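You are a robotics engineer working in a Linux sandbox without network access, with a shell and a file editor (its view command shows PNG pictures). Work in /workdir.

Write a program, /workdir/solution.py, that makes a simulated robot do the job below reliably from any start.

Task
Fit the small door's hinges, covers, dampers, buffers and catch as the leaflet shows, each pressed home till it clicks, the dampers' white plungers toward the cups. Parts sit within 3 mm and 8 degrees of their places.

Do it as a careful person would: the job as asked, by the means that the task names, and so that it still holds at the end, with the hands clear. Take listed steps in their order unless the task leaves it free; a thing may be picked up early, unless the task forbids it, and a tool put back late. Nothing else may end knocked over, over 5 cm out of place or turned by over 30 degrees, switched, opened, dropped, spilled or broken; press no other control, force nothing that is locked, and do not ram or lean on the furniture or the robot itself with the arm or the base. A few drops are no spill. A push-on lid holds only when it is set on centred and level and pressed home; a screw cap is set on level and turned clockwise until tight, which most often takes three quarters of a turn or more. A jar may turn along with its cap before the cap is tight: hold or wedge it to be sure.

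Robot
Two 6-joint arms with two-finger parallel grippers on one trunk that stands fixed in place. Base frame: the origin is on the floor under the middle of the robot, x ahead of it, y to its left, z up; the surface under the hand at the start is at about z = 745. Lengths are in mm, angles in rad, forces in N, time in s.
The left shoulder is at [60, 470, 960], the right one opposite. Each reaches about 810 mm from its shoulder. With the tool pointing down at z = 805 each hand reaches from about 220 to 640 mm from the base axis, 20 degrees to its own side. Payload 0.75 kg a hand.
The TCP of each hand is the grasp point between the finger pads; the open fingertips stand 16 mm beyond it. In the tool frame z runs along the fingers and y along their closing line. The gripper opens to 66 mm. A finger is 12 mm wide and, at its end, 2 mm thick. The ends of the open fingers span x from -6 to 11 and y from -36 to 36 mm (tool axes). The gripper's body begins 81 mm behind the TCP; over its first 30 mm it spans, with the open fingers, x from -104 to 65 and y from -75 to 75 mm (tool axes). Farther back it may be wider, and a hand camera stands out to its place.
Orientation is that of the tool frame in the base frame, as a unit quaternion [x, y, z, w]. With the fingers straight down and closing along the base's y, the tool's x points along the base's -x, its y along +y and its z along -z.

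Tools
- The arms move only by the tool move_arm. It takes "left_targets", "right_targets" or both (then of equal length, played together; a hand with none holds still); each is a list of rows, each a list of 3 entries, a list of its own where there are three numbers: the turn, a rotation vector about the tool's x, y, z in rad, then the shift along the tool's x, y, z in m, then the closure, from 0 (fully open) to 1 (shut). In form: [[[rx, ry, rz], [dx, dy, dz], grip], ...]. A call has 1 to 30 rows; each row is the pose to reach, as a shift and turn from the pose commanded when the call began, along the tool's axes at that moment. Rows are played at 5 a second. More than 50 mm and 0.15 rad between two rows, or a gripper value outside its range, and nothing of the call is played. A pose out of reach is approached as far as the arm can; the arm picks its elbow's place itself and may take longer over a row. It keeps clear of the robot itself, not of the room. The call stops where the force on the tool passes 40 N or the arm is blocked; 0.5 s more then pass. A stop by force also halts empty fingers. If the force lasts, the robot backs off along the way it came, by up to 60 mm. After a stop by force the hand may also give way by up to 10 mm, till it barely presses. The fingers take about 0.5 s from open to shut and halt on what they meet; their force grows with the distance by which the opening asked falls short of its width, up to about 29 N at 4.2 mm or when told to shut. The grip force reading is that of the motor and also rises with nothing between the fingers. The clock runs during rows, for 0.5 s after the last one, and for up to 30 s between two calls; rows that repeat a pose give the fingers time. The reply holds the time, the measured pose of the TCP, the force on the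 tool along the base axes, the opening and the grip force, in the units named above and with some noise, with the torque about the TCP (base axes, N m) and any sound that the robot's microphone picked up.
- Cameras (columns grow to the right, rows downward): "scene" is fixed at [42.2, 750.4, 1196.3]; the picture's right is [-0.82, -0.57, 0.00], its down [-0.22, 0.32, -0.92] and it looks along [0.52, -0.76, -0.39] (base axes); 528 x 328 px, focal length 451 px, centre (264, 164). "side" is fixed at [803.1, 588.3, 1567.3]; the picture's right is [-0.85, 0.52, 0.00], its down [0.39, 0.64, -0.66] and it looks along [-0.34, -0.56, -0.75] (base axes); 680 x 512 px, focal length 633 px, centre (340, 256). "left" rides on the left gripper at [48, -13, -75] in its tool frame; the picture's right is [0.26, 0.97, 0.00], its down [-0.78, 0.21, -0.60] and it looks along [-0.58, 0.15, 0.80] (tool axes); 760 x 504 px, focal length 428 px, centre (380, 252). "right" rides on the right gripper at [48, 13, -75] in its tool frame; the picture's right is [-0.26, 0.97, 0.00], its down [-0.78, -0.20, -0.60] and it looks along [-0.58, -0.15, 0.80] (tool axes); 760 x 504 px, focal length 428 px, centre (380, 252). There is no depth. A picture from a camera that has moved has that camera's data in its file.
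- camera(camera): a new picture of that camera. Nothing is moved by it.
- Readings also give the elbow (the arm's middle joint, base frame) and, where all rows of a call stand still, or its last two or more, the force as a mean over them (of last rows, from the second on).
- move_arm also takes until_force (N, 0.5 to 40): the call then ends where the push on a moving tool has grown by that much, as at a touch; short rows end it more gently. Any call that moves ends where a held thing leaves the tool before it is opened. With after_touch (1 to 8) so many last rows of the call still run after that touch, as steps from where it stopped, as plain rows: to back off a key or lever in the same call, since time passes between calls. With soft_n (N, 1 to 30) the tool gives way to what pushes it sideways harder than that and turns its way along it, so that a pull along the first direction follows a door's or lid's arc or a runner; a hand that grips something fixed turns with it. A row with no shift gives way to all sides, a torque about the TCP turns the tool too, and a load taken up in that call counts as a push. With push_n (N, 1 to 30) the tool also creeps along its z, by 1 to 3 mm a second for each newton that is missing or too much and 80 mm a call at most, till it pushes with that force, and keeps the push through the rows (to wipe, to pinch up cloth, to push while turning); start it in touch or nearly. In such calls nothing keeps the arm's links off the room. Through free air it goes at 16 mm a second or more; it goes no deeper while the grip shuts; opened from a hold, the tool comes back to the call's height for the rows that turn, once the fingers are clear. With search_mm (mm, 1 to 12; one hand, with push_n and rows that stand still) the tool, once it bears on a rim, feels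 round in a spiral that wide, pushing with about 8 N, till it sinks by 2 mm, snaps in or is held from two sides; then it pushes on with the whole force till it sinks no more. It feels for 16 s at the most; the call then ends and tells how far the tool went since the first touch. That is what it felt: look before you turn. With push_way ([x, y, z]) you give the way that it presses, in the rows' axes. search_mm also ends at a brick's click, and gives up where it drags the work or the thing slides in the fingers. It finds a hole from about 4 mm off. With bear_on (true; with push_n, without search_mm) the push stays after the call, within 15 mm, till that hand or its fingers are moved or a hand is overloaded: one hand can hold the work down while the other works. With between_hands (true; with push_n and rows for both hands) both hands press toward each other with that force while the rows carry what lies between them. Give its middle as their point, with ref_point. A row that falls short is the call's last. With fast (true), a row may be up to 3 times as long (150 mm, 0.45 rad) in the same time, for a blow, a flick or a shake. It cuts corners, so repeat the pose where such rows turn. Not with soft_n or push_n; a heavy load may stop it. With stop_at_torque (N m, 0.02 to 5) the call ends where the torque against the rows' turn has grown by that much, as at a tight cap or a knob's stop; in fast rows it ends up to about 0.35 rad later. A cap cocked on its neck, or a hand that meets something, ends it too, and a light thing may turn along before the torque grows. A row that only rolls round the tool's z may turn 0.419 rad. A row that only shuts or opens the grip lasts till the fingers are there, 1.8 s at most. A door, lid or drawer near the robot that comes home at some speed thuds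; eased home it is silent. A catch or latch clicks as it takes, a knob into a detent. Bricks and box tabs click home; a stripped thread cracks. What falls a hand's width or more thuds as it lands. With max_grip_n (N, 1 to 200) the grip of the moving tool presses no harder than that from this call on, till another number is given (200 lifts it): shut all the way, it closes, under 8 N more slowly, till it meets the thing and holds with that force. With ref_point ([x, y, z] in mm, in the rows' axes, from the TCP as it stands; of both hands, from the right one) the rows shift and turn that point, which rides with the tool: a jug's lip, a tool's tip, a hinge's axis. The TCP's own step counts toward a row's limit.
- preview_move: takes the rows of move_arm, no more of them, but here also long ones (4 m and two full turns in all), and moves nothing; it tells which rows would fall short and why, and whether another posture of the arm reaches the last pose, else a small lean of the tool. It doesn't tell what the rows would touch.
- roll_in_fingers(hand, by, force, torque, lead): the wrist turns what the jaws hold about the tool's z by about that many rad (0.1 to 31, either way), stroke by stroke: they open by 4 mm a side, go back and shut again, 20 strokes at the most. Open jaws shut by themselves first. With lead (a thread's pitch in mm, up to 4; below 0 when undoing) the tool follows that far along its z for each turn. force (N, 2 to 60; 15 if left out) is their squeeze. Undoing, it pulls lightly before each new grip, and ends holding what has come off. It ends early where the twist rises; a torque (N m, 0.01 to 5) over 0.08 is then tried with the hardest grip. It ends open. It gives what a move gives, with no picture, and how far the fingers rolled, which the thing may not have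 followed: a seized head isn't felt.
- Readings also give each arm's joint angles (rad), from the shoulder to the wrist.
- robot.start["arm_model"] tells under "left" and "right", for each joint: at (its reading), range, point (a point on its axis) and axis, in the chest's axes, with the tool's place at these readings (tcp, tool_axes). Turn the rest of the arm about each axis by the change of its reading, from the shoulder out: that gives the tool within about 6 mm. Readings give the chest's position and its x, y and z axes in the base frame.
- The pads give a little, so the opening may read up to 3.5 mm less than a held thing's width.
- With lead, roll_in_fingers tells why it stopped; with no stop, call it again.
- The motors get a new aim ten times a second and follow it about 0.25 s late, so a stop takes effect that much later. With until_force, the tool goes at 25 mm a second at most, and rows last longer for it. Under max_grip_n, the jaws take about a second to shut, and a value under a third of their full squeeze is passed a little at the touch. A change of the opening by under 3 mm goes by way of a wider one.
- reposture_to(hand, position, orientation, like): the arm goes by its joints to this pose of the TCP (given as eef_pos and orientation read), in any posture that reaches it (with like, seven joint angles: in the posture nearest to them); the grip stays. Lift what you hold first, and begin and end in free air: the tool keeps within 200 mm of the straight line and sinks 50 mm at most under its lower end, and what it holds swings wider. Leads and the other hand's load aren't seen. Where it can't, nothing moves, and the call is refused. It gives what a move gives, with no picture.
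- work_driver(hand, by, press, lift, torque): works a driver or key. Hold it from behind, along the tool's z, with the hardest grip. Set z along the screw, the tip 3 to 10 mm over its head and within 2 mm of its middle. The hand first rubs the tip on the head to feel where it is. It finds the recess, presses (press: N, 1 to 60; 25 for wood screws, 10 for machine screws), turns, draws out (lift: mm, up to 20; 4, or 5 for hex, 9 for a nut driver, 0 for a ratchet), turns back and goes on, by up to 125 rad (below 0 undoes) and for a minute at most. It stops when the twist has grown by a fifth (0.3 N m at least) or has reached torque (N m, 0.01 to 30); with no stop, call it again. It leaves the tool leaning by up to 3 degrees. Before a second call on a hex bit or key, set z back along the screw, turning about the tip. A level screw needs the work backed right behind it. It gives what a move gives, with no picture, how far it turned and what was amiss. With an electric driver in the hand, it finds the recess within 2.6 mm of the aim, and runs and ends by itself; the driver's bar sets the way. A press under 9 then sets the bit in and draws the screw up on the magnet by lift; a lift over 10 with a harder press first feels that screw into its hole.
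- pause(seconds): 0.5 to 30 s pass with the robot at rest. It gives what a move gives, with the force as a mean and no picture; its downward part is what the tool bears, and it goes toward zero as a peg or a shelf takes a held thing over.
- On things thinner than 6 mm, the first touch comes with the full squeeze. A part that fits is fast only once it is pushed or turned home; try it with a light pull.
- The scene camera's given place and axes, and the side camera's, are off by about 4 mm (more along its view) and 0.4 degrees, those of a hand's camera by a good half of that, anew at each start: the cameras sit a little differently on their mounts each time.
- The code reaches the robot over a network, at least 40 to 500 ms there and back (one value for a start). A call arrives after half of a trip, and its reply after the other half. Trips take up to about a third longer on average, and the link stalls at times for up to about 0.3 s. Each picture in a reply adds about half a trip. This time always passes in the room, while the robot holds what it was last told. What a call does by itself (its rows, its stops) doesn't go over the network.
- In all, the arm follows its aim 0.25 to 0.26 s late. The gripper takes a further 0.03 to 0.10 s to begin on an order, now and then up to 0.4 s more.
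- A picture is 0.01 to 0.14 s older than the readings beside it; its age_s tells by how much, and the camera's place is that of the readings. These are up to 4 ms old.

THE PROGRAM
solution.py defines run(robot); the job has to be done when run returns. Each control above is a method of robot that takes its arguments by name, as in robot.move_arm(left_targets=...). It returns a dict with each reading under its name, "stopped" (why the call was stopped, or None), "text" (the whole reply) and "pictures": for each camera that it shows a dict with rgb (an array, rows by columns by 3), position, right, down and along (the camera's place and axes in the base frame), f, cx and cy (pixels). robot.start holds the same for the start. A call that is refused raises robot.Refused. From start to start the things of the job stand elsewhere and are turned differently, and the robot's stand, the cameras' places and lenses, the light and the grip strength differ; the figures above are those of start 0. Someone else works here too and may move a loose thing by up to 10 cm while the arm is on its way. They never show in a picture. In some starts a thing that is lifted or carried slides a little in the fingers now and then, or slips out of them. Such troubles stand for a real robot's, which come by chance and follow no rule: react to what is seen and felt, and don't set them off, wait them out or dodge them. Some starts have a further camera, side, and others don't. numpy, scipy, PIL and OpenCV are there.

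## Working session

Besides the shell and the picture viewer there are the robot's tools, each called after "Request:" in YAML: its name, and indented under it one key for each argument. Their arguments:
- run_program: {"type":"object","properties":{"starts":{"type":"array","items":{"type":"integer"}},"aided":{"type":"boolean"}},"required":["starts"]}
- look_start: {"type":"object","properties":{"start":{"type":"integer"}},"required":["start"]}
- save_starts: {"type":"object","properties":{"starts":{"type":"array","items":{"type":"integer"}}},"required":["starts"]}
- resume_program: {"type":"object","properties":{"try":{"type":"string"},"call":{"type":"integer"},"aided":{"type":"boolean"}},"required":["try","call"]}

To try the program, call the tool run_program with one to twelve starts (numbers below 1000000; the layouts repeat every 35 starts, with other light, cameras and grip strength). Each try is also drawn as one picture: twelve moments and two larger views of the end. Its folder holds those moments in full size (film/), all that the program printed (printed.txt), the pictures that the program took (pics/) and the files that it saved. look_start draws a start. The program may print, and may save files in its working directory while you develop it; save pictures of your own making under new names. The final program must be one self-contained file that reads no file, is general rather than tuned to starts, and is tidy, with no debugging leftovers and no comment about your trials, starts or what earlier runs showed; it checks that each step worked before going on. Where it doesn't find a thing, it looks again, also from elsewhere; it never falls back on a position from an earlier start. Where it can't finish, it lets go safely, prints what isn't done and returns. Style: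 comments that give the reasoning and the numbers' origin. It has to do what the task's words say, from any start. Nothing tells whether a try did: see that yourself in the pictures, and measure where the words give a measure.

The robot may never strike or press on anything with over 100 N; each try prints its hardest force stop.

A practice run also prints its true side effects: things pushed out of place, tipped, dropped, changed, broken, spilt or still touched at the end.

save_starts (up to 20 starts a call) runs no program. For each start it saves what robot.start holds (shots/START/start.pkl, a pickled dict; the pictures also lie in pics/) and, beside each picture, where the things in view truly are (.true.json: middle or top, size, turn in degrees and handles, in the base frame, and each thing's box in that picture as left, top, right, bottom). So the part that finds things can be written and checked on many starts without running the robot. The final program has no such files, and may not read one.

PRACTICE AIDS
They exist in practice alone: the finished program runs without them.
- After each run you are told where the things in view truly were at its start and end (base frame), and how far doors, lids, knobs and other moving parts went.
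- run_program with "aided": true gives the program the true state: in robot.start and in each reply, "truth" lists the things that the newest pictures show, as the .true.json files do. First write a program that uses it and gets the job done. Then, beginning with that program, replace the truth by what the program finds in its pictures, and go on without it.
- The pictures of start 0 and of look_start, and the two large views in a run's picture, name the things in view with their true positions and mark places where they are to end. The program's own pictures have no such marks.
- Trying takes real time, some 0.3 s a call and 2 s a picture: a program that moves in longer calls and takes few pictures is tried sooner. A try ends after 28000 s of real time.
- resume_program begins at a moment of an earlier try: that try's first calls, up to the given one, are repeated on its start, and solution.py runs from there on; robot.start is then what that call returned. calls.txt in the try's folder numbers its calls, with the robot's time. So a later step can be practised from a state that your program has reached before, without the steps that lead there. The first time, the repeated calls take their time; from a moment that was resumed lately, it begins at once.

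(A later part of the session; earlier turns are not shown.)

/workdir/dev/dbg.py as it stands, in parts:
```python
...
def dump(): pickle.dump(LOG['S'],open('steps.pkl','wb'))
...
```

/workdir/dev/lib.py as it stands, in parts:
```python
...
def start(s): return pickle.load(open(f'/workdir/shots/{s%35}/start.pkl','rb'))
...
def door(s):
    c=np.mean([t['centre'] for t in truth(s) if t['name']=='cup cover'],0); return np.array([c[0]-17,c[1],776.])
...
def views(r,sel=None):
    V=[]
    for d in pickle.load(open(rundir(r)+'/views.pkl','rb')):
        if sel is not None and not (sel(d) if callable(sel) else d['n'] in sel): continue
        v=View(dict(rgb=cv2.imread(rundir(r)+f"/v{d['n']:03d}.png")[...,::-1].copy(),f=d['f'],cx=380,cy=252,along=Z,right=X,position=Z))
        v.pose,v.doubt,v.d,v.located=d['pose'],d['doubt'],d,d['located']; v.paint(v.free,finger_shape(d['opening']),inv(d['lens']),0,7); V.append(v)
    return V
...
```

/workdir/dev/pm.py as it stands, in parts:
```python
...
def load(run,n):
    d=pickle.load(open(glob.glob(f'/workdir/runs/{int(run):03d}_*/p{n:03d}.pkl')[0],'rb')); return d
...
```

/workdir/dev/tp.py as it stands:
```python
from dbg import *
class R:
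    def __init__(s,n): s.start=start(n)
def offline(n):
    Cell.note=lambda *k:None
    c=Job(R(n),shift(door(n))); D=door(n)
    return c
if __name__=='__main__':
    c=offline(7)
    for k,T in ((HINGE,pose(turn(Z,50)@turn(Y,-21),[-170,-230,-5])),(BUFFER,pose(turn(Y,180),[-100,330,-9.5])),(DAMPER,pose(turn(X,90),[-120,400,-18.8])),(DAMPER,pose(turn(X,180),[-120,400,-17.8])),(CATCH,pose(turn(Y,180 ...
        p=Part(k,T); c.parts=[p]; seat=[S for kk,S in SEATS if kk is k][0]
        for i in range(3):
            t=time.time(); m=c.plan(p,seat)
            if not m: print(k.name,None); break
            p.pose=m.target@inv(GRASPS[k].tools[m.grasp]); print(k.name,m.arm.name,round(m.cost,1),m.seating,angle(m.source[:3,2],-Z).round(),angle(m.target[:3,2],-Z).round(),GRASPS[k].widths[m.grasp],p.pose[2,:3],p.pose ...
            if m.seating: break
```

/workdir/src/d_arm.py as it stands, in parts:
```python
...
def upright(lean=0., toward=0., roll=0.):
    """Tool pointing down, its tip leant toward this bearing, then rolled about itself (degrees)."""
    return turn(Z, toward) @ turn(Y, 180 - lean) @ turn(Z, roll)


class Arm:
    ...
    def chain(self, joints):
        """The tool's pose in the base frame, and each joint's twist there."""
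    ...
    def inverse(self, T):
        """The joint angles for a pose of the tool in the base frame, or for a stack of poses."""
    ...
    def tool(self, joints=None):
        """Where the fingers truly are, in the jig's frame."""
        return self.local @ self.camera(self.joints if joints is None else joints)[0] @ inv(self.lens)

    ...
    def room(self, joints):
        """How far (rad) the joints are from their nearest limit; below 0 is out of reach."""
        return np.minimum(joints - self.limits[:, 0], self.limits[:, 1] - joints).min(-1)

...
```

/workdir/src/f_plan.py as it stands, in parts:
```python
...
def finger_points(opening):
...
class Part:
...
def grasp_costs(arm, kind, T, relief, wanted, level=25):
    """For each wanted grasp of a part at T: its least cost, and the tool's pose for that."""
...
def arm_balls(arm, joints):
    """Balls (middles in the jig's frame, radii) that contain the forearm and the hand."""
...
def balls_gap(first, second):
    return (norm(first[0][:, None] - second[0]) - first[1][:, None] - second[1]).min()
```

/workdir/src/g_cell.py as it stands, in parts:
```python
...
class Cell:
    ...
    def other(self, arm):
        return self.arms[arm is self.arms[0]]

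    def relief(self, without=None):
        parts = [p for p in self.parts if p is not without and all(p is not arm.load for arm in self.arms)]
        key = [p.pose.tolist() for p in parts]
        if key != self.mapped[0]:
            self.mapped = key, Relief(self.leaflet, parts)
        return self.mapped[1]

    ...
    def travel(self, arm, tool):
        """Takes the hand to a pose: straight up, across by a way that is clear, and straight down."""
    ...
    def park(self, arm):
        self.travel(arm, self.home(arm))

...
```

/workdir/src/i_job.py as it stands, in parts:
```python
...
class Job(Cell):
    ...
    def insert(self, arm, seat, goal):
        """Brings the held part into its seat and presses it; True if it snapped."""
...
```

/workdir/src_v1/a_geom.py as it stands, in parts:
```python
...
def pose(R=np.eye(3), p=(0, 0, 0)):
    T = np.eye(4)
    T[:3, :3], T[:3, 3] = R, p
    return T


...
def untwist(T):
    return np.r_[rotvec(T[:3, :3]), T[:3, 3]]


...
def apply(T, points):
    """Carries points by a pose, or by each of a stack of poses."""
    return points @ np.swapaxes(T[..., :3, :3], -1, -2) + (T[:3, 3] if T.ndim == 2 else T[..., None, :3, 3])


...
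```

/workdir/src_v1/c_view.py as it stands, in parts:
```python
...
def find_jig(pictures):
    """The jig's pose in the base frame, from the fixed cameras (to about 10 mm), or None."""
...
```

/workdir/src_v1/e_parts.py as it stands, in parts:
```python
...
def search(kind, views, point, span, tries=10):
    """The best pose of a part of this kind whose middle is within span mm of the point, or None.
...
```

View /workdir/runs/018_start29/film.png

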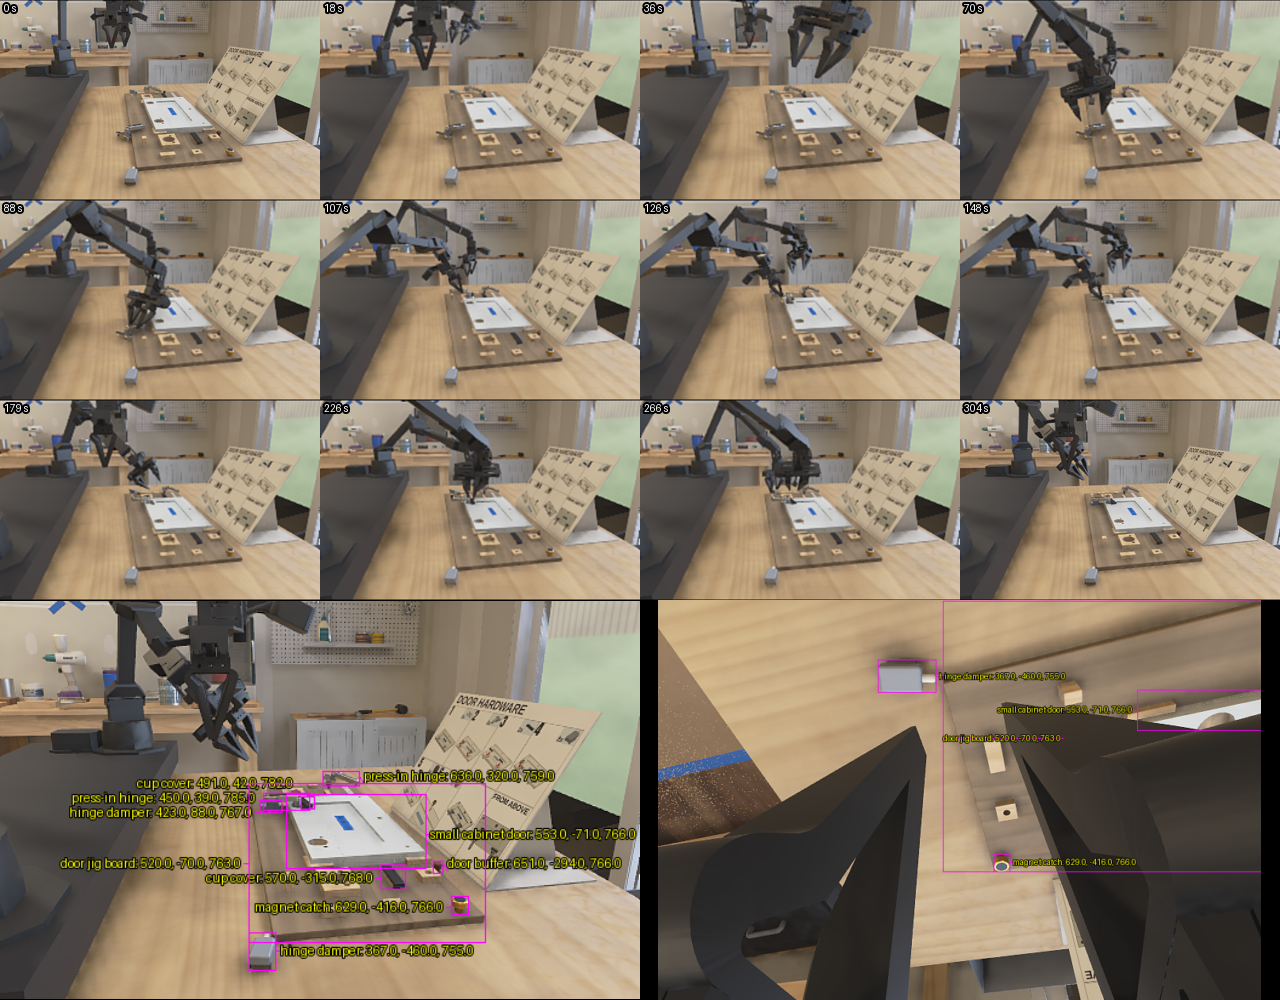

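```bash
cd /workdir
cat > dev/exp4.py <<'EOF'
from dbg import *
import re
def run(robot):
    sys.stdout=open('log.txt','w',1)
    c=Job(robot,find_jig(robot.start['pictures'])); L,Rr=c.arms if c.arms[0].name=='left' else c.arms[::-1]; rng=np.random.default_rng(int(robot.start['left_eef_pos'][0]*10)); out=[]
    for a in c.arms: c.park(a)
    def probe(a,goal):
        path=np.linspace(a.joints,goal,31)[1:]; o=inv(a.chain(a.aim-a.SAG)[0]); st=[untwist(o@a.chain(q)[0]) for q in path]
        try: t=robot.preview_move(**{a.name+'_targets':[[s[:3].tolist(),(s[3:]/1000).tolist(),float(a.grip)] for s in st]})['text']
        except robot.Refused as e: t='refused '+str(e)
        out.append((a.name,path,c.other(a).joints,t))
        if len(out)%40==1: print(t)
    def rand(a,lo,hi):
        while 1:
            p=rng.uniform(lo,hi); way=p-a.shoulder; b=np.degrees(np.arctan2(way[1],way[0]))
            q=a.inverse(pose(upright(rng.uniform(-25,50),b+rng.uniform(-50,50),rng.uniform(-150,150)),p))
            if a.room(q)>.02: return q
    for i in range(260): probe(L,rand(L,[100,-250,750],[330,700,1000]))
    for k in range(6):
        c.travel(Rr,Rr.tool(rand(Rr,[380,-130,880],[520,100,950])))
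        for i in range(45): probe(L,rand(L,[340,-200,780],[600,150,1000]))
        c.park(Rr)
    pickle.dump((out,L.shoulder,L.links),open('probe.pkl','wb'))
EOF
cat > solution.py <<'EOF'
import sys; sys.path.insert(0,'/workdir/dev')
from exp4 import run
EOF
```

```text
(no output)
```

Request:
run_program:
  starts: [7,19]

```text
start 7: the program ran to its end; ended at 158 s after 550 calls; force stops 0; side effects: none; picture: runs/019_start7/film.png
truly, at the start (base frame, mm): press-in hinge middle [363.0, -96.0, 759.0], turned 2.0 degrees; press-in hinge middle [378.0, -253.0, 767.0], turned -39.0 degrees; cup cover middle [570.0, 225.0, 768.0], turned -90.0 degrees; cup cover middle [570.0, -265.0, 768.0], turned -90.0 degrees; hinge damper middle [384.0, 35.0, 767.0], turned 84.0 degrees; hinge damper middle [440.0, -431.0, 755.0], turned 141.0 degrees; door buffer middle [514.0, 359.0, 754.0], turned 150.0 degrees; door buffer middle [527.0, -444.0, 754.0], turned 65.0 degrees; magnet catch middle [562.0, -359.0, 766.0], turned 14.0 degrees; door jig board middle [520.0, -20.0, 763.0], turned -90.0 degrees; small cabinet door middle [553.0, -20.0, 766.0], turned -90.0 degrees
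truly, at the end (base frame, mm): press-in hinge middle [363.0, -96.0, 759.0], turned 2.0 degrees; press-in hinge middle [378.0, -253.0, 767.0], turned -39.0 degrees; cup cover middle [570.0, 225.0, 768.0], turned -90.0 degrees; cup cover middle [570.0, -265.0, 768.0], turned -90.0 degrees; hinge damper middle [384.0, 35.0, 767.0], turned 84.0 degrees; hinge damper middle [440.0, -431.0, 755.0], turned 141.0 degrees; door buffer middle [514.0, 359.0, 754.0], turned 150.0 degrees; door buffer middle [527.0, -444.0, 754.0], turned 65.0 degrees; magnet catch middle [562.0, -359.0, 766.0], turned 14.0 degrees

start 19: the program ran to its end; ended at 139 s after 548 calls; force stops 0; side effects: none; picture: runs/019_start19/film.png
truly, at the start (base frame, mm): press-in hinge middle [374.0, 241.0, 767.0], turned -148.0 degrees; press-in hinge middle [351.0, 101.0, 761.0], turned -147.0 degrees; cup cover middle [570.0, 275.0, 768.0], turned -90.0 degrees; cup cover middle [570.0, -215.0, 768.0], turned -90.0 degrees; hinge damper middle [539.0, 407.0, 758.0], turned 145.0 degrees; hinge damper middle [410.0, -91.0, 767.0], turned -37.0 degrees; door buffer middle [392.0, 422.0, 754.0], turned 12.0 degrees; door buffer middle [391.0, -29.0, 766.0], turned -125.0 degrees; magnet catch middle [420.0, -147.0, 766.0], turned -103.0 degrees; door jig board middle [520.0, 30.0, 763.0], turned -90.0 degrees; small cabinet door middle [553.0, 30.0, 766.0], turned -90.0 degrees
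truly, at the end (base frame, mm): press-in hinge middle [374.0, 241.0, 767.0], turned -148.0 degrees; press-in hinge middle [351.0, 101.0, 761.0], turned -147.0 degrees; cup cover middle [570.0, 275.0, 768.0], turned -90.0 degrees; cup cover middle [570.0, -215.0, 768.0], turned -90.0 degrees; hinge damper middle [539.0, 407.0, 758.0], turned 145.0 degrees; hinge damper middle [410.0, -91.0, 767.0], turned -37.0 degrees; door buffer middle [392.0, 422.0, 754.0], turned 12.0 degrees; door buffer middle [391.0, -29.0, 766.0], turned -125.0 degrees; magnet catch middle [420.0, -147.0, 766.0], turned -103.0 degrees
```

```bash
cd /workdir; grep -v look runs/019_start7/log.txt | cut -c1-500 | head -20
```

```text
every row is in reach
every row is in reach
every row is in reach
every row is in reach
every row is in reach
every row is in reach
every row is in reach
left hand would fall short: row 28, 29, 30 (row 28: the arm would meet the other arm; short by 13.0 mm and 0.07 rad; no clear posture reaches the last pose from here; it does with the tool turned by [0.017, 0.262, -0.017] rad about the base axes)
left hand would fall short: row 30 (row 30: the arm would meet the other arm; short by 7.0 mm and 0.017 rad; another posture of the arm reaches the last pose)
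every row is in reach
left hand would fall short: row 30 (row 30: the arm would meet the other arm; short by 10.0 mm and 0.07 rad; another posture of the arm reaches the last pose)
every row is in reach
every row is in reach
every row is in reach
```

```bash
cd /workdir/dev && cat > t.py <<'EOF'
from tp import *
import re,collections
np.set_printoptions(precision=2,suppress=True,linewidth=170)
for s in (7,19):
    out,sh,links=pickle.load(open(f'/workdir/runs/019_start{s}/probe.pkl','rb')); c=offline(s); L=[a for a in c.arms if a.name=='left'][0]; Rr=c.other(L); print(s,sh,door(s))
    why=collections.Counter(); free=[];hit=[]; body=[]
    for i,(n,path,oq,t) in enumerate(out):
        m=re.search(r'\(row (\d+): ([^;]*);',t); w=m[2] if m else t[:40]; why[w]+=1
        k=int(m[1])-1 if m else 30
        if i>=260:
            g=[balls_gap(arm_balls(L,q),arm_balls(Rr,oq)) for q in path]
            if m and 'other' in w: hit.append(g[max(k-1,0)])
            elif not m: free.append(min(g))
        elif m and 'body' in w: body.append(path[k])
    print(why); print('hit',np.sort(hit).round()); print('free',np.sort(free)[:40].round())
    for q in body[:40]:
        T=L.chain(q)[0]; print(q,T[:3,3].round(),'wrist',(T[:3,3]-200*T[:3,2]).round(),'back',apply(T,np.array([-104,0,-100.])).round())
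EOF
python t.py
```

```text
7 [ 60.  470.1 960. ] [553. -20. 776.]
Counter({'every row is in reach': 368, 'the arm would meet the other arm': 86, "the arm would meet the robot's body": 47, 'joint 6 at its end (1 is at the shoulder)': 25, "the arm can't take that pose from this posture": 2, 'joint 4 at its end (1 is at the shoulder)': 2})
hit [-97. -91. -89. -85. -83. -83. -82. -77. -77. -72. -69. -68. -68. -68. -67. -66. -66. -66. -65. -63. -63. -63. -62. -61. -60. -60. -58. -57. -56. -55. -54. -54. -52.
 -52. -51. -51. -49. -49. -48. -48. -48. -48. -47. -46. -45. -45. -44. -44. -44. -43. -43. -43. -42. -42. -41. -41. -40. -40. -38. -38. -38. -38. -37. -36. -33. -33.
 -32. -30. -30. -30. -29. -28. -25. -24. -24. -24. -22. -22. -21. -16. -16. -15. -15. -11.  -2.   0.]
free [-84. -82. -78. -78. -78. -71. -70. -69. -66. -64. -57. -57. -53. -50. -46. -45. -44. -43. -42. -42. -42. -40. -40. -39. -39. -37. -37. -36. -36. -33. -30. -29. -29.
 -28. -27. -26. -25. -23. -23. -23.]
[-1.12  0.48  1.76 -0.02  1.03  0.19] [209. 152. 846.] wrist [ 224.  131. 1044.] back [243.  42. 932.]
[-1.2   0.81  1.41 -0.35  0.51  0.7 ] [224. -51. 813.] wrist [225.  40. 991.] back [219. -98. 950.]
[-0.81 -0.4   2.64 -0.01  0.58  1.99] [183. 340. 865.] wrist [ 141.  386. 1055.] back [ 65. 326. 948.]
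[-0.44  0.36  2.35 -1.25  0.96  0.39] [205. 229. 847.] wrist [271. 370. 973.] back [330. 300. 861.]
[-1.36  0.96  0.98 -0.15  0.53  0.75] [ 184. -172.  870.] wrist [ 173.  -48. 1026.] back [ 133. -185. 1004.]
[-0.74 -0.42  2.52  0.01  1.13  0.24] [148. 393. 888.] wrist [ 158.  380. 1088.] back [210. 300. 979.]
[-1.28  0.89  1.08  0.02  1.33 -1.69] [203.  10. 839.] wrist [ 208.  -22. 1036.] back [301.  34. 942.]
[ 0.08  0.3   2.41  0.11  0.75 -2.47] [213. 497. 791.] wrist [276. 488. 981.] back [168. 557. 914.]
[-1.39  0.44  1.85  0.71  0.51  0.09] [203.  53. 867.] wrist [ 125.  121. 1038.] back [114.  -3. 966.]
[-1.42  1.16  0.49  0.12  1.81 -1.07] [158. -36. 868.] wrist [ 145. -103. 1056.] back [ 250. -104.  956.]
[ 0.6   0.39  2.43  1.41  0.32 -2.64] [240. 669. 774.] wrist [234. 590. 958.] back [204. 720. 904.]
[-1.12  0.48  2.33  1.69  0.58 -1.44] [290. 243. 793.] wrist [164. 256. 947.] back [248. 151. 895.]
[-0.98 -0.47  2.56  0.01  0.96 -0.76] [138. 356. 883.] wrist [ 127.  369. 1082.] back [234. 339. 990.]
[ 0.23  0.06  2.58 -0.47  0.4   2.83] [254. 479. 808.] wrist [ 218.  506. 1002.] back [176. 407. 906.]
[-1.3   0.98  1.13  0.3   0.68 -2.88] [254. -80. 795.] wrist [198. -22. 978.] back [249.  47. 861.]
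[ 0.16 -0.71  2.67  0.03  0.77 -1.86] [215. 499. 894.] wrist [ 136.  482. 1077.] back [134. 586. 976.]
[-1.29  1.05  0.77 -0.03  1.39 -0.78] [203. -53. 841.] wrist [ 213.  -64. 1040.] back [ 299. -109.  933.]
[-1.07  0.09  2.3   0.01  0.94  1.09] [155. 301. 848.] wrist [ 172.  267. 1044.] back [105. 198. 936.]
[-1.11  0.18  2.16 -0.32  0.44  1.92] [187. 152. 867.] wrist [ 180.  229. 1051.] back [ 86. 154. 970.]
[-1.14  0.35  2.    0.12  0.69  0.73] [215. 171. 836.] wrist [ 193.  182. 1035.] back [165.  80. 936.]
[-1.04  0.35  2.47 -2.18  0.91 -2.07] [114. 125. 876.] wrist [162. 298. 963.] back [ 37. 230. 938.]
[ 0.9  -0.58  2.64 -0.27  0.72 -1.84] [193. 581. 892.] wrist [ 120.  546. 1075.] back [ 62. 590. 951.]
[ 0.08 -0.36  2.72 -0.66  0.41  1.99] [252. 438. 859.] wrist [ 163.  479. 1033.] back [223. 361. 978.]
[-1.21  0.01  2.35 -0.03  1.03 -1.  ] [114. 311. 860.] wrist [ 136.  269. 1054.] back [226. 272. 942.]
[-1.49  0.96  1.03  0.09  0.44 -2.6 ] [ 122. -183.  865.] wrist [ 104.  -52. 1016.] back [168. -48. 887.]
[-1.25  0.63  1.49 -0.04  1.36  1.88] [169. 115. 864.] wrist [ 196.   55. 1053.] back [ 79.  81. 972.]
[-1.23  0.31  2.01  0.18  0.66  1.18] [196. 149. 852.] wrist [ 163.  174. 1048.] back [ 94. 103. 944.]
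[-1.2   0.45  1.82  0.    1.09  1.94] [176. 173. 846.] wrist [ 192.  132. 1042.] back [ 80. 151. 952.]
[-0.85 -0.27  2.74  1.03  0.84 -1.85] [240. 460. 867.] wrist [ 129.  392. 1019.] back [ 266.  436. 1007.]
[ 1.21 -0.5   2.36 -0.2   1.76 -1.24] [114. 503. 970.] wrist [ 110.  602. 1144.] back [  32.  609. 1023.]
[-1.3   0.44  1.83  0.35  0.54 -2.39] [209.  65. 861.] wrist [ 156.  123. 1045.] back [254. 170. 950.]
[ 0.59  0.19  2.39 -0.05  0.75 -0.15] [214. 565. 810.] wrist [ 242.  591. 1006.] back [300. 650. 888.]
[-1.11  0.28  2.13 -0.37  0.41 -0.77] [190. 142. 845.] wrist [ 186.  215. 1031.] back [292. 177. 941.]
[-1.2   0.35  2.28  1.37  0.63 -0.41] [280. 223. 833.] wrist [151. 235. 986.] back [181. 134. 888.]
[-1.36  0.46  1.76 -0.1   0.8   0.04] [131.  76. 856.] wrist [ 139.  105. 1054.] back [161. -10. 968.]
[-1.    0.03  2.36  0.28  0.65 -2.44] [216. 288. 851.] wrist [ 176.  290. 1047.] back [230. 387. 955.]
[-1.25  0.99  1.05 -0.45  0.52 -1.34] [ 219. -149.  833.] wrist [224. -26. 992.] back [317. -55. 885.]
[-1.21  0.79  1.37  0.01  0.98  0.17] [224.  34. 808.] wrist [ 223.   33. 1008.] back [243. -69. 907.]
[-0.99  0.35  1.99 -0.59  0.68  1.59] [198. 130. 856.] wrist [ 236.  201. 1039.] back [165.  85. 989.]
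[-0.78  0.22  2.25 -0.09  0.76  1.04] [220. 293. 826.] wrist [ 240.  291. 1025.] back [211. 190. 926.]
19 [ 60.2 470.1 960. ] [553.  30. 776.]
Counter({'every row is in reach': 393, "the arm would meet the robot's body": 62, 'the arm would meet the other arm': 41, 'joint 6 at its end (1 is at the shoulder)': 28, 'joint 4 at its end (1 is at the shoulder)': 2, 'the arm is stretched': 2, "the arm can't take that pose from this posture": 1, 'joint 2 at its end (1 is at the shoulder)': 1})
hit [-121. -101.  -97.  -95.  -92.  -91.  -88.  -87.  -84.  -82.  -80.  -78.  -73.  -73.  -73.  -72.  -71.  -71.  -71.  -70.  -69.  -68.  -68.  -68.  -65.  -64.  -63.  -63.
  -62.  -62.  -62.  -54.  -54.  -53.  -53.  -47.  -45.  -44.  -40.  -35.  -22.]
free [-107. -106. -105.  -95.  -93.  -90.  -87.  -82.  -78.  -75.  -73.  -73.  -72.  -72.  -68.  -66.  -62.  -61.  -57.  -57.  -55.  -54.  -54.  -54.  -54.  -53.  -52.  -50.
  -50.  -50.  -49.  -49.  -48.  -46.  -44.  -43.  -43.  -42.  -42.  -41.]
[ 0.12  0.17  2.45  0.14  0.83 -0.1 ] [198. 508. 812.] wrist [ 260.  495. 1002.] back [328. 515. 875.]
[-1.21  0.47  1.76  0.05  0.74 -2.13] [210.  91. 850.] wrist [ 192.  119. 1047.] back [267. 185. 943.]
[ 1.22 -0.61  2.69 -0.53  0.97  1.33] [177. 550. 885.] wrist [  89.  551. 1064.] back [ 225.  569. 1020.]
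[-1.33  1.29  0.5   0.12  1.17 -1.85] [ 231. -129.  784.] wrist [201. -99. 979.] back [308. -66. 888.]
[-0.34  0.01  2.42 -0.06  0.98  0.33] [194. 413. 846.] wrist [ 248.  405. 1038.] back [301. 348. 917.]
[-1.05 -0.53  2.44  0.4   1.49 -1.95] [168. 436. 947.] wrist [ 124.  359. 1126.] back [ 212.  464. 1081.]
[-0.33 -0.74  2.6   0.43  1.39 -1.09] [148. 526. 920.] wrist [ 137.  443. 1102.] back [ 224.  541. 1042.]
[-1.36  0.44  2.26  0.96  1.14 -0.07] [248. 305. 847.] wrist [115. 216. 967.] back [166. 187. 835.]
[-1.35  1.24  0.64  0.3   1.07 -0.67] [ 244. -120.  781.] wrist [186. -91. 970.] back [ 283. -177.  907.]
[ 0.87  0.69  2.6  -1.94  1.    1.05] [305. 518. 783.] wrist [157. 586. 899.] back [229. 641. 787.]
[-1.03  0.52  1.9   0.11  1.02  0.56] [226. 228. 809.] wrist [239. 169. 999.] back [221.  99. 874.]
[-1.25  0.72  1.5  -0.68  0.5  -0.39] [170. -57. 844.] wrist [ 197.   52. 1009.] back [283. -35. 932.]
[-1.06  0.32  2.06 -0.55  0.52  0.74] [190. 129. 849.] wrist [ 208.  205. 1033.] back [223.  73. 977.]
[ 0.45  0.2   2.47 -0.    0.53  1.18] [228. 551. 794.] wrist [237. 556. 993.] back [311. 485. 892.]
[ 0.08 -0.41  2.69 -0.29  0.46  1.93] [247. 459. 864.] wrist [ 165.  478. 1045.] back [199. 365. 962.]
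[-0.79 -0.69  2.49  0.22  1.35 -1.18] [158. 432. 932.] wrist [ 129.  400. 1128.] back [ 240.  449. 1050.]
[-1.51  0.77  1.3   0.58  0.68 -0.06] [163. -87. 870.] wrist [  89.   -5. 1036.] back [  93. -140.  984.]
[-1.18 -0.66  2.74  0.65  1.04 -1.21] [193. 421. 887.] wrist [  89.  401. 1057.] back [ 227.  378. 1021.]
[-1.26  0.82  1.35 -0.04  1.01 -0.99] [196.  25. 802.] wrist [ 204.   21. 1002.] back [301.  -3. 898.]
[-1.48 -0.8   2.37  0.28  1.82  0.06] [116. 443. 988.] wrist [  67.  389. 1174.] back [ 102.  316. 1055.]
[-1.22  0.17  2.17  0.15  0.7  -0.06] [177. 206. 855.] wrist [ 151.  219. 1053.] back [194. 113. 965.]
[-0.93  0.31  2.06 -0.13  0.93 -1.61] [206. 241. 840.] wrist [ 241.  228. 1036.] back [297. 307. 929.]
[-0.13 -0.25  2.58 -0.07  0.77 -0.68] [208. 441. 850.] wrist [ 201.  452. 1050.] back [291. 505. 950.]
[-1.41  0.98  0.86  0.03  1.43  0.35] [147. -38. 851.] wrist [ 146.  -66. 1049.] back [ 126. -153.  935.]
[-1.06  0.37  1.99 -0.06  0.91 -1.44] [196. 206. 835.] wrist [ 217.  189. 1033.] back [301. 240. 928.]
[-0.04 -0.02  2.49  0.08  0.84  0.46] [207. 475. 834.] wrist [ 241.  462. 1030.] back [310. 414. 913.]
[ 0.24 -0.18  2.63  0.4   0.55 -0.44] [217. 551. 838.] wrist [ 193.  503. 1031.] back [301. 561. 955.]
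[ 0.38 -0.55  2.58  0.06  1.07 -0.06] [165. 522. 888.] wrist [ 161.  510. 1087.] back [258. 558. 991.]
[-1.34  0.1   2.25  0.12  0.5  -1.82] [140. 180. 862.] wrist [ 116.  233. 1053.] back [225. 246. 959.]
[-1.26 -0.11  2.47  0.47  0.73  0.22] [177. 300. 862.] wrist [ 114.  301. 1052.] back [121. 200. 949.]
[-1.27  1.14  0.75  0.02  1.4   0.87] [222. -39. 796.] wrist [225. -68. 994.] back [ 166. -139.  883.]
[-1.36  0.78  1.21 -0.11  0.93 -1.76] [157. -52. 859.] wrist [ 165.   -7. 1054.] back [254.  15. 943.]
[ 0.98 -0.52  2.63 -0.21  0.99  0.28] [153. 545. 874.] wrist [ 119.  558. 1071.] back [207. 628. 980.]
[-1.06  0.34  2.05 -0.01  0.74  1.47] [211. 202. 828.] wrist [ 211.  204. 1028.] back [126. 142. 929.]
[-1.14  0.87  1.46 -0.13  0.58 -2.08] [253.  13. 755.] wrist [247.  59. 949.] back [304. 123. 833.]
[-1.47  0.36  2.48  1.76  0.96 -1.43] [247. 230. 858.] wrist [ 80. 275. 959.] back [147. 151. 926.]
[-1.37  0.79  1.52  1.12  0.7  -0.76] [275. -11. 827.] wrist [147.  40. 972.] back [210. -84. 933.]
[ 1.06 -0.3   2.62 -0.02  0.77  0.05] [130. 588. 847.] wrist [ 123.  582. 1047.] back [181. 674. 952.]
[-0.97 -0.18  2.54 -0.03  0.8  -0.8 ] [145. 340. 849.] wrist [ 150.  340. 1048.] back [250. 325. 946.]
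[-0.8  -0.41  2.53  0.05  0.96  1.72] [169. 371. 885.] wrist [ 153.  375. 1085.] back [ 75. 315. 979.]
```

```bash
cd /workdir/dev && cat > t.py <<'EOF'
from tp import *
import re
np.set_printoptions(precision=2,suppress=True,linewidth=170)
P=np.r_[finger_points(66)[::3],BODY_POINTS]; H=[];Fr=[]
for s in (7,19):
    out,sh,links=pickle.load(open(f'/workdir/runs/019_start{s}/probe.pkl','rb')); c=offline(s); L=[a for a in c.arms if a.name=='left'][0]
    for i,(n,path,oq,t) in enumerate(out[:260]):
        m=re.search(r'\(row (\d+): ([^;]*);',t)
        if m and 'body' in m[2]: H.append(apply(L.chain(path[int(m[1])-2])[0],P))
        elif not m: Fr.append(apply(L.chain(path[-1])[0],P))
H=np.array(H);Fr=np.array(Fr)
for X0 in (200,215,230,245):
  for Z0 in (815,830,845):
    d=lambda A:np.maximum(A[...,0]-X0,A[...,2]-Z0).min(1)
    print(X0,Z0,'hit',np.percentile(d(H),[0,25,50,75,90,100]).round(),'free',np.percentile(d(Fr),[0,2,5,10]).round())
d=np.maximum(H[...,0]-230,H[...,2]-830); 
for h,e in zip(H,d):
    if e.min()>8: print(e.min().round(),h[e.argmin()].round())
print(sorted(set(tuple(door(s)[:2].round()) for s in range(35))))
EOF
python t.py; grep -n "def find_jig" -A48 ../src/c_view.py
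```

```text
200 815 hit [-24.   6.  21.  31.  59. 153.] free [-66.  -2.   9.  22.]
200 830 hit [-39.  -5.   7.  16.  44. 138.] free [-79.  -9.   2.  10.]
200 845 hit [-45. -12.  -5.   1.  29. 123.] free [-94. -16.  -8.   3.]
215 815 hit [-26.  -0.  21.  31.  59. 153.] free [-66. -10.   1.  15.]
215 830 hit [-39.  -9.   6.  16.  44. 138.] free [-81. -17.  -6.   7.]
215 845 hit [-54. -20.  -8.   1.  29. 123.] free [-94. -24. -13.  -5.]
230 815 hit [-40.  -6.  19.  31.  59. 153.] free [-66. -17.  -8.   8.]
230 830 hit [-41. -15.   6.  16.  44. 138.] free [-81. -25. -14.  -0.]
230 845 hit [-54. -24.  -9.   1.  29. 123.] free [-96. -32. -21.  -8.]
245 815 hit [-55.  -8.  19.  31.  59. 153.] free [-66. -30. -16.   1.]
245 830 hit [-55. -21.   4.  16.  44. 138.] free [-81. -32. -23.  -7.]
245 845 hit [-56. -30.  -9.   1.  29. 123.] free [-96. -40. -29. -15.]
9.0 [184. 146. 839.]
16.0 [178. 364. 846.]
20.0 [ 172. -153.  850.]
48.0 [180. 408. 878.]
12.0 [198.  74. 842.]
21.0 [161. -56. 851.]
41.0 [143. 387. 871.]
44.0 [197. 484. 874.]
14.0 [186. 180. 844.]
17.0 [202. 202. 847.]
45.0 [196. 551. 875.]
13.0 [113. 278. 843.]
16.0 [ 118. -168.  846.]
15.0 [189.  93. 845.]
22.0 [252. 424. 851.]
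117.0 [141. 523. 947.]
10.0 [197.  86. 840.]
13.0 [172.  96. 843.]
15.0 [236. 119. 845.]
8.0 [184. 188. 838.]
14.0 [138. 238. 844.]
9.0 [191. 144. 839.]
40.0 [176. 581. 870.]
99.0 [193. 406. 929.]
69.0 [169. 496. 899.]
10.0 [225. 462. 840.]
89.0 [168. 394. 919.]
16.0 [160. -70. 846.]
37.0 [188. 390. 867.]
138.0 [ 89. 436. 968.]
12.0 [154. 204. 842.]
9.0 [190. 462. 839.]
14.0 [195. -34. 844.]
47.0 [178. 486. 877.]
12.0 [132. 205. 842.]
13.0 [158. 306. 843.]
16.0 [157. -16. 846.]
30.0 [133. 564. 860.]
8.0 [157. 369. 838.]
43.0 [154. 392. 873.]
14.0 [176.  69. 844.]
73.0 [194. 454. 903.]
11.0 [179. 213. 841.]
9.0 [140. 256. 839.]
38.0 [202. 485. 868.]
9.0 [175. 230. 839.]
107.0 [203. 439. 937.]
18.0 [174. -50. 848.]
73.0 [228. 417. 903.]
19.0 [193. 461. 849.]
[(np.float64(553.0), np.float64(-120.0)), (np.float64(553.0), np.float64(-70.0)), (np.float64(553.0), np.float64(-20.0)), (np.float64(553.0), np.float64(30.0)), (np.float64(553.0), np.float64(80.0)), (np.float64(603.0), np.float64(-70.0)), (np.float64(603.0), np.float64(-20.0)), (np.float64(603.0), np.float64(30.0)), (np.float64(603.0), np.float64(80.0))]
189:def find_jig(pictures):
190-    """The jig's pose in the base frame, from the fixed cameras (to about 10 mm), or None."""
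191-    views = [View(pictures[name]) for name in ('scene', 'side') if name in pictures]
192-    # Wherever both arms can work on it, on a table at the height that the task gives.
193-    middle = np.array([570, 0, 745 - TABLE])
194-    grid = np.array(list(itertools.product(range(-150, 151, 5), range(-220, 221, 5), [0])))
195-    guesses = []
196-    for yaw in range(-12, 13, 3):
197-        score = 0
198-        for view in views:
199-            seen, _, normal, _, weight = view.samples(JIG, inv(view.pose) @ pose(turn(Z, yaw), middle))
200-            few = slice(None, None, max(1, len(seen) // 300))
201-            if len(seen):
202-                score = score + view.glance(seen[few] + (grid @ view.pose[:3, :3])[:, None], normal[few], weight[few])
203-        guesses.append((np.max(score), pose(turn(Z, yaw), middle + grid[np.argmax(score)])))
204-    best = 0, None
205-    for _, jig in sorted(guesses, key=lambda guess: -guess[0])[:3]:
206-        fits = [v.settle(JIG, inv(jig) @ v.pose, inv(jig) @ v.pose, spread(1, 12), (6, 4, 3, 2, 2)) for v in views]
207-        matched = np.array([fit[0] for fit in fits])
208-        if matched.sum() > max(best[0], 40):
209-            # The jig lies flat, so only its turn about the upright is kept.
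210-            found = [untwist(view.pose @ inv(fit[2])) for view, fit in zip(views, fits)]
211-            best = matched.sum(), twist(matched @ found / matched.sum() * [0, 0, 1, 1, 1, 1])
212-    return best[1]
213-
214-
215-def find_leaflet(pictures, jig):
216-    """The pose of the leaflet's face in the jig's frame, or None. It leans back by 30 degrees behind the board."""
217-    card, best = leaflet_shape(), (0, None)
218-    views = [View(pictures[name]) for name in ('scene', 'side') if name in pictures]
219-    for view in views:
220-        view.pose = view.settle(JIG, inv(jig) @ view.pose, inv(jig) @ view.pose, spread(1, 12), (6, 4, 3, 2, 2))[2]
221-    grid = np.array(list(itertools.product(range(-40, 61, 3), range(-150, 151, 3), [0])))
222-    for yaw in range(-10, 11, 2):
223-        face, score = pose(turn(Z, yaw) @ turn(Y, 30), [145, 0, TABLE]), np.zeros(len(grid))
224-        for view in views:
225-            seen, _, normal, _, weight = view.samples(card, inv(view.pose) @ face)
226-            if (inv(face) @ view.pose)[0, 3] < -300:
227-                score += view.glance(seen[::3] + (grid @ view.pose[:3, :3])[:, None], normal[::3], weight[::3])
228-        if score.max() > max(best[0], 2):
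229-            best = score.max(), shift(grid[score.argmax()]) @ face
230-    return best[1]
```

```bash
cd /workdir/dev && cat > t.py <<'EOF'
from tp import *
np.set_printoptions(precision=2,suppress=True,linewidth=170)
d=pickle.load(open('/workdir/runs/018_start19/views.pkl','rb'))[25]
c=offline(19); K={k.name:k for k in (HINGE,COVER,DAMPER,BUFFER,CATCH)}
c.parts=[Part(K[n],T) for n,T in d['parts']]
p=[p for p in c.parts if p.kind is HINGE and p.pose[0,3]<-100][0]; print(p.pose)
g=GRASPS[HINGE]; tools=p.pose@g.tools; rel=c.relief(p)
print('y-tilt',np.degrees(np.arcsin(np.abs(tools[[0,-1],2,1]))))
for a in c.arms:
    print(a.name,np.isfinite(grasp_costs(a,HINGE,p.pose,rel,True,level=25)[0]).sum(),np.isfinite(grasp_costs(a,HINGE,p.pose,rel,True,level=40)[0]).sum())
EOF
python t.py; grep -i hinge ../summ.txt | head -5; head -3 ../summ.txt
```

```text
[[   0.38    0.75   -0.54 -186.72]
 [  -0.87    0.49    0.08   43.99]
 [   0.33    0.44    0.84  -12.14]
 [   0.      0.      0.      1.  ]]
y-tilt [25.91 56.91]
left 0 89
right 0 62
    hinge damper [431.0, 267.0, 767.0] [24.0, 52.0, 21.0] 117.0 0 [757.0, 778.0] 
    hinge damper [777.0, -327.0, 755.0] [24.0, 52.0, 21.0] -155.0 0 [745.0, 766.0] 
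    press-in hinge [444.0, -304.0, 770.0] [62.0, 96.0, 40.0] -179.0 21 [735.0, 806.0] 
    press-in hinge [576.0, 314.0, 759.0] [62.0, 96.0, 40.0] -77.0 21 [723.0, 794.0] 
    hinge damper [369.0, 28.0, 767.0] [24.0, 52.0, 21.0] -87.0 53 [740.0, 794.0] 
== 0 ['scene', 'right', 'left', 'side'] [358.5, 216.4, 1012.3] [346.2, -74.6, 1034.6] [-0.0, -0.1, 960.1] [60.0, 470.0, 0.0] [451, 428, 428, 633]
    cup cover [620.0, -315.0, 768.0] [68.0, 17.0, 7.0] -90.0 0 [764.0, 771.0] 
    cup cover [620.0, 175.0, 768.0] [68.0, 17.0, 7.0] -90.0 0 [764.0, 771.0] 
```

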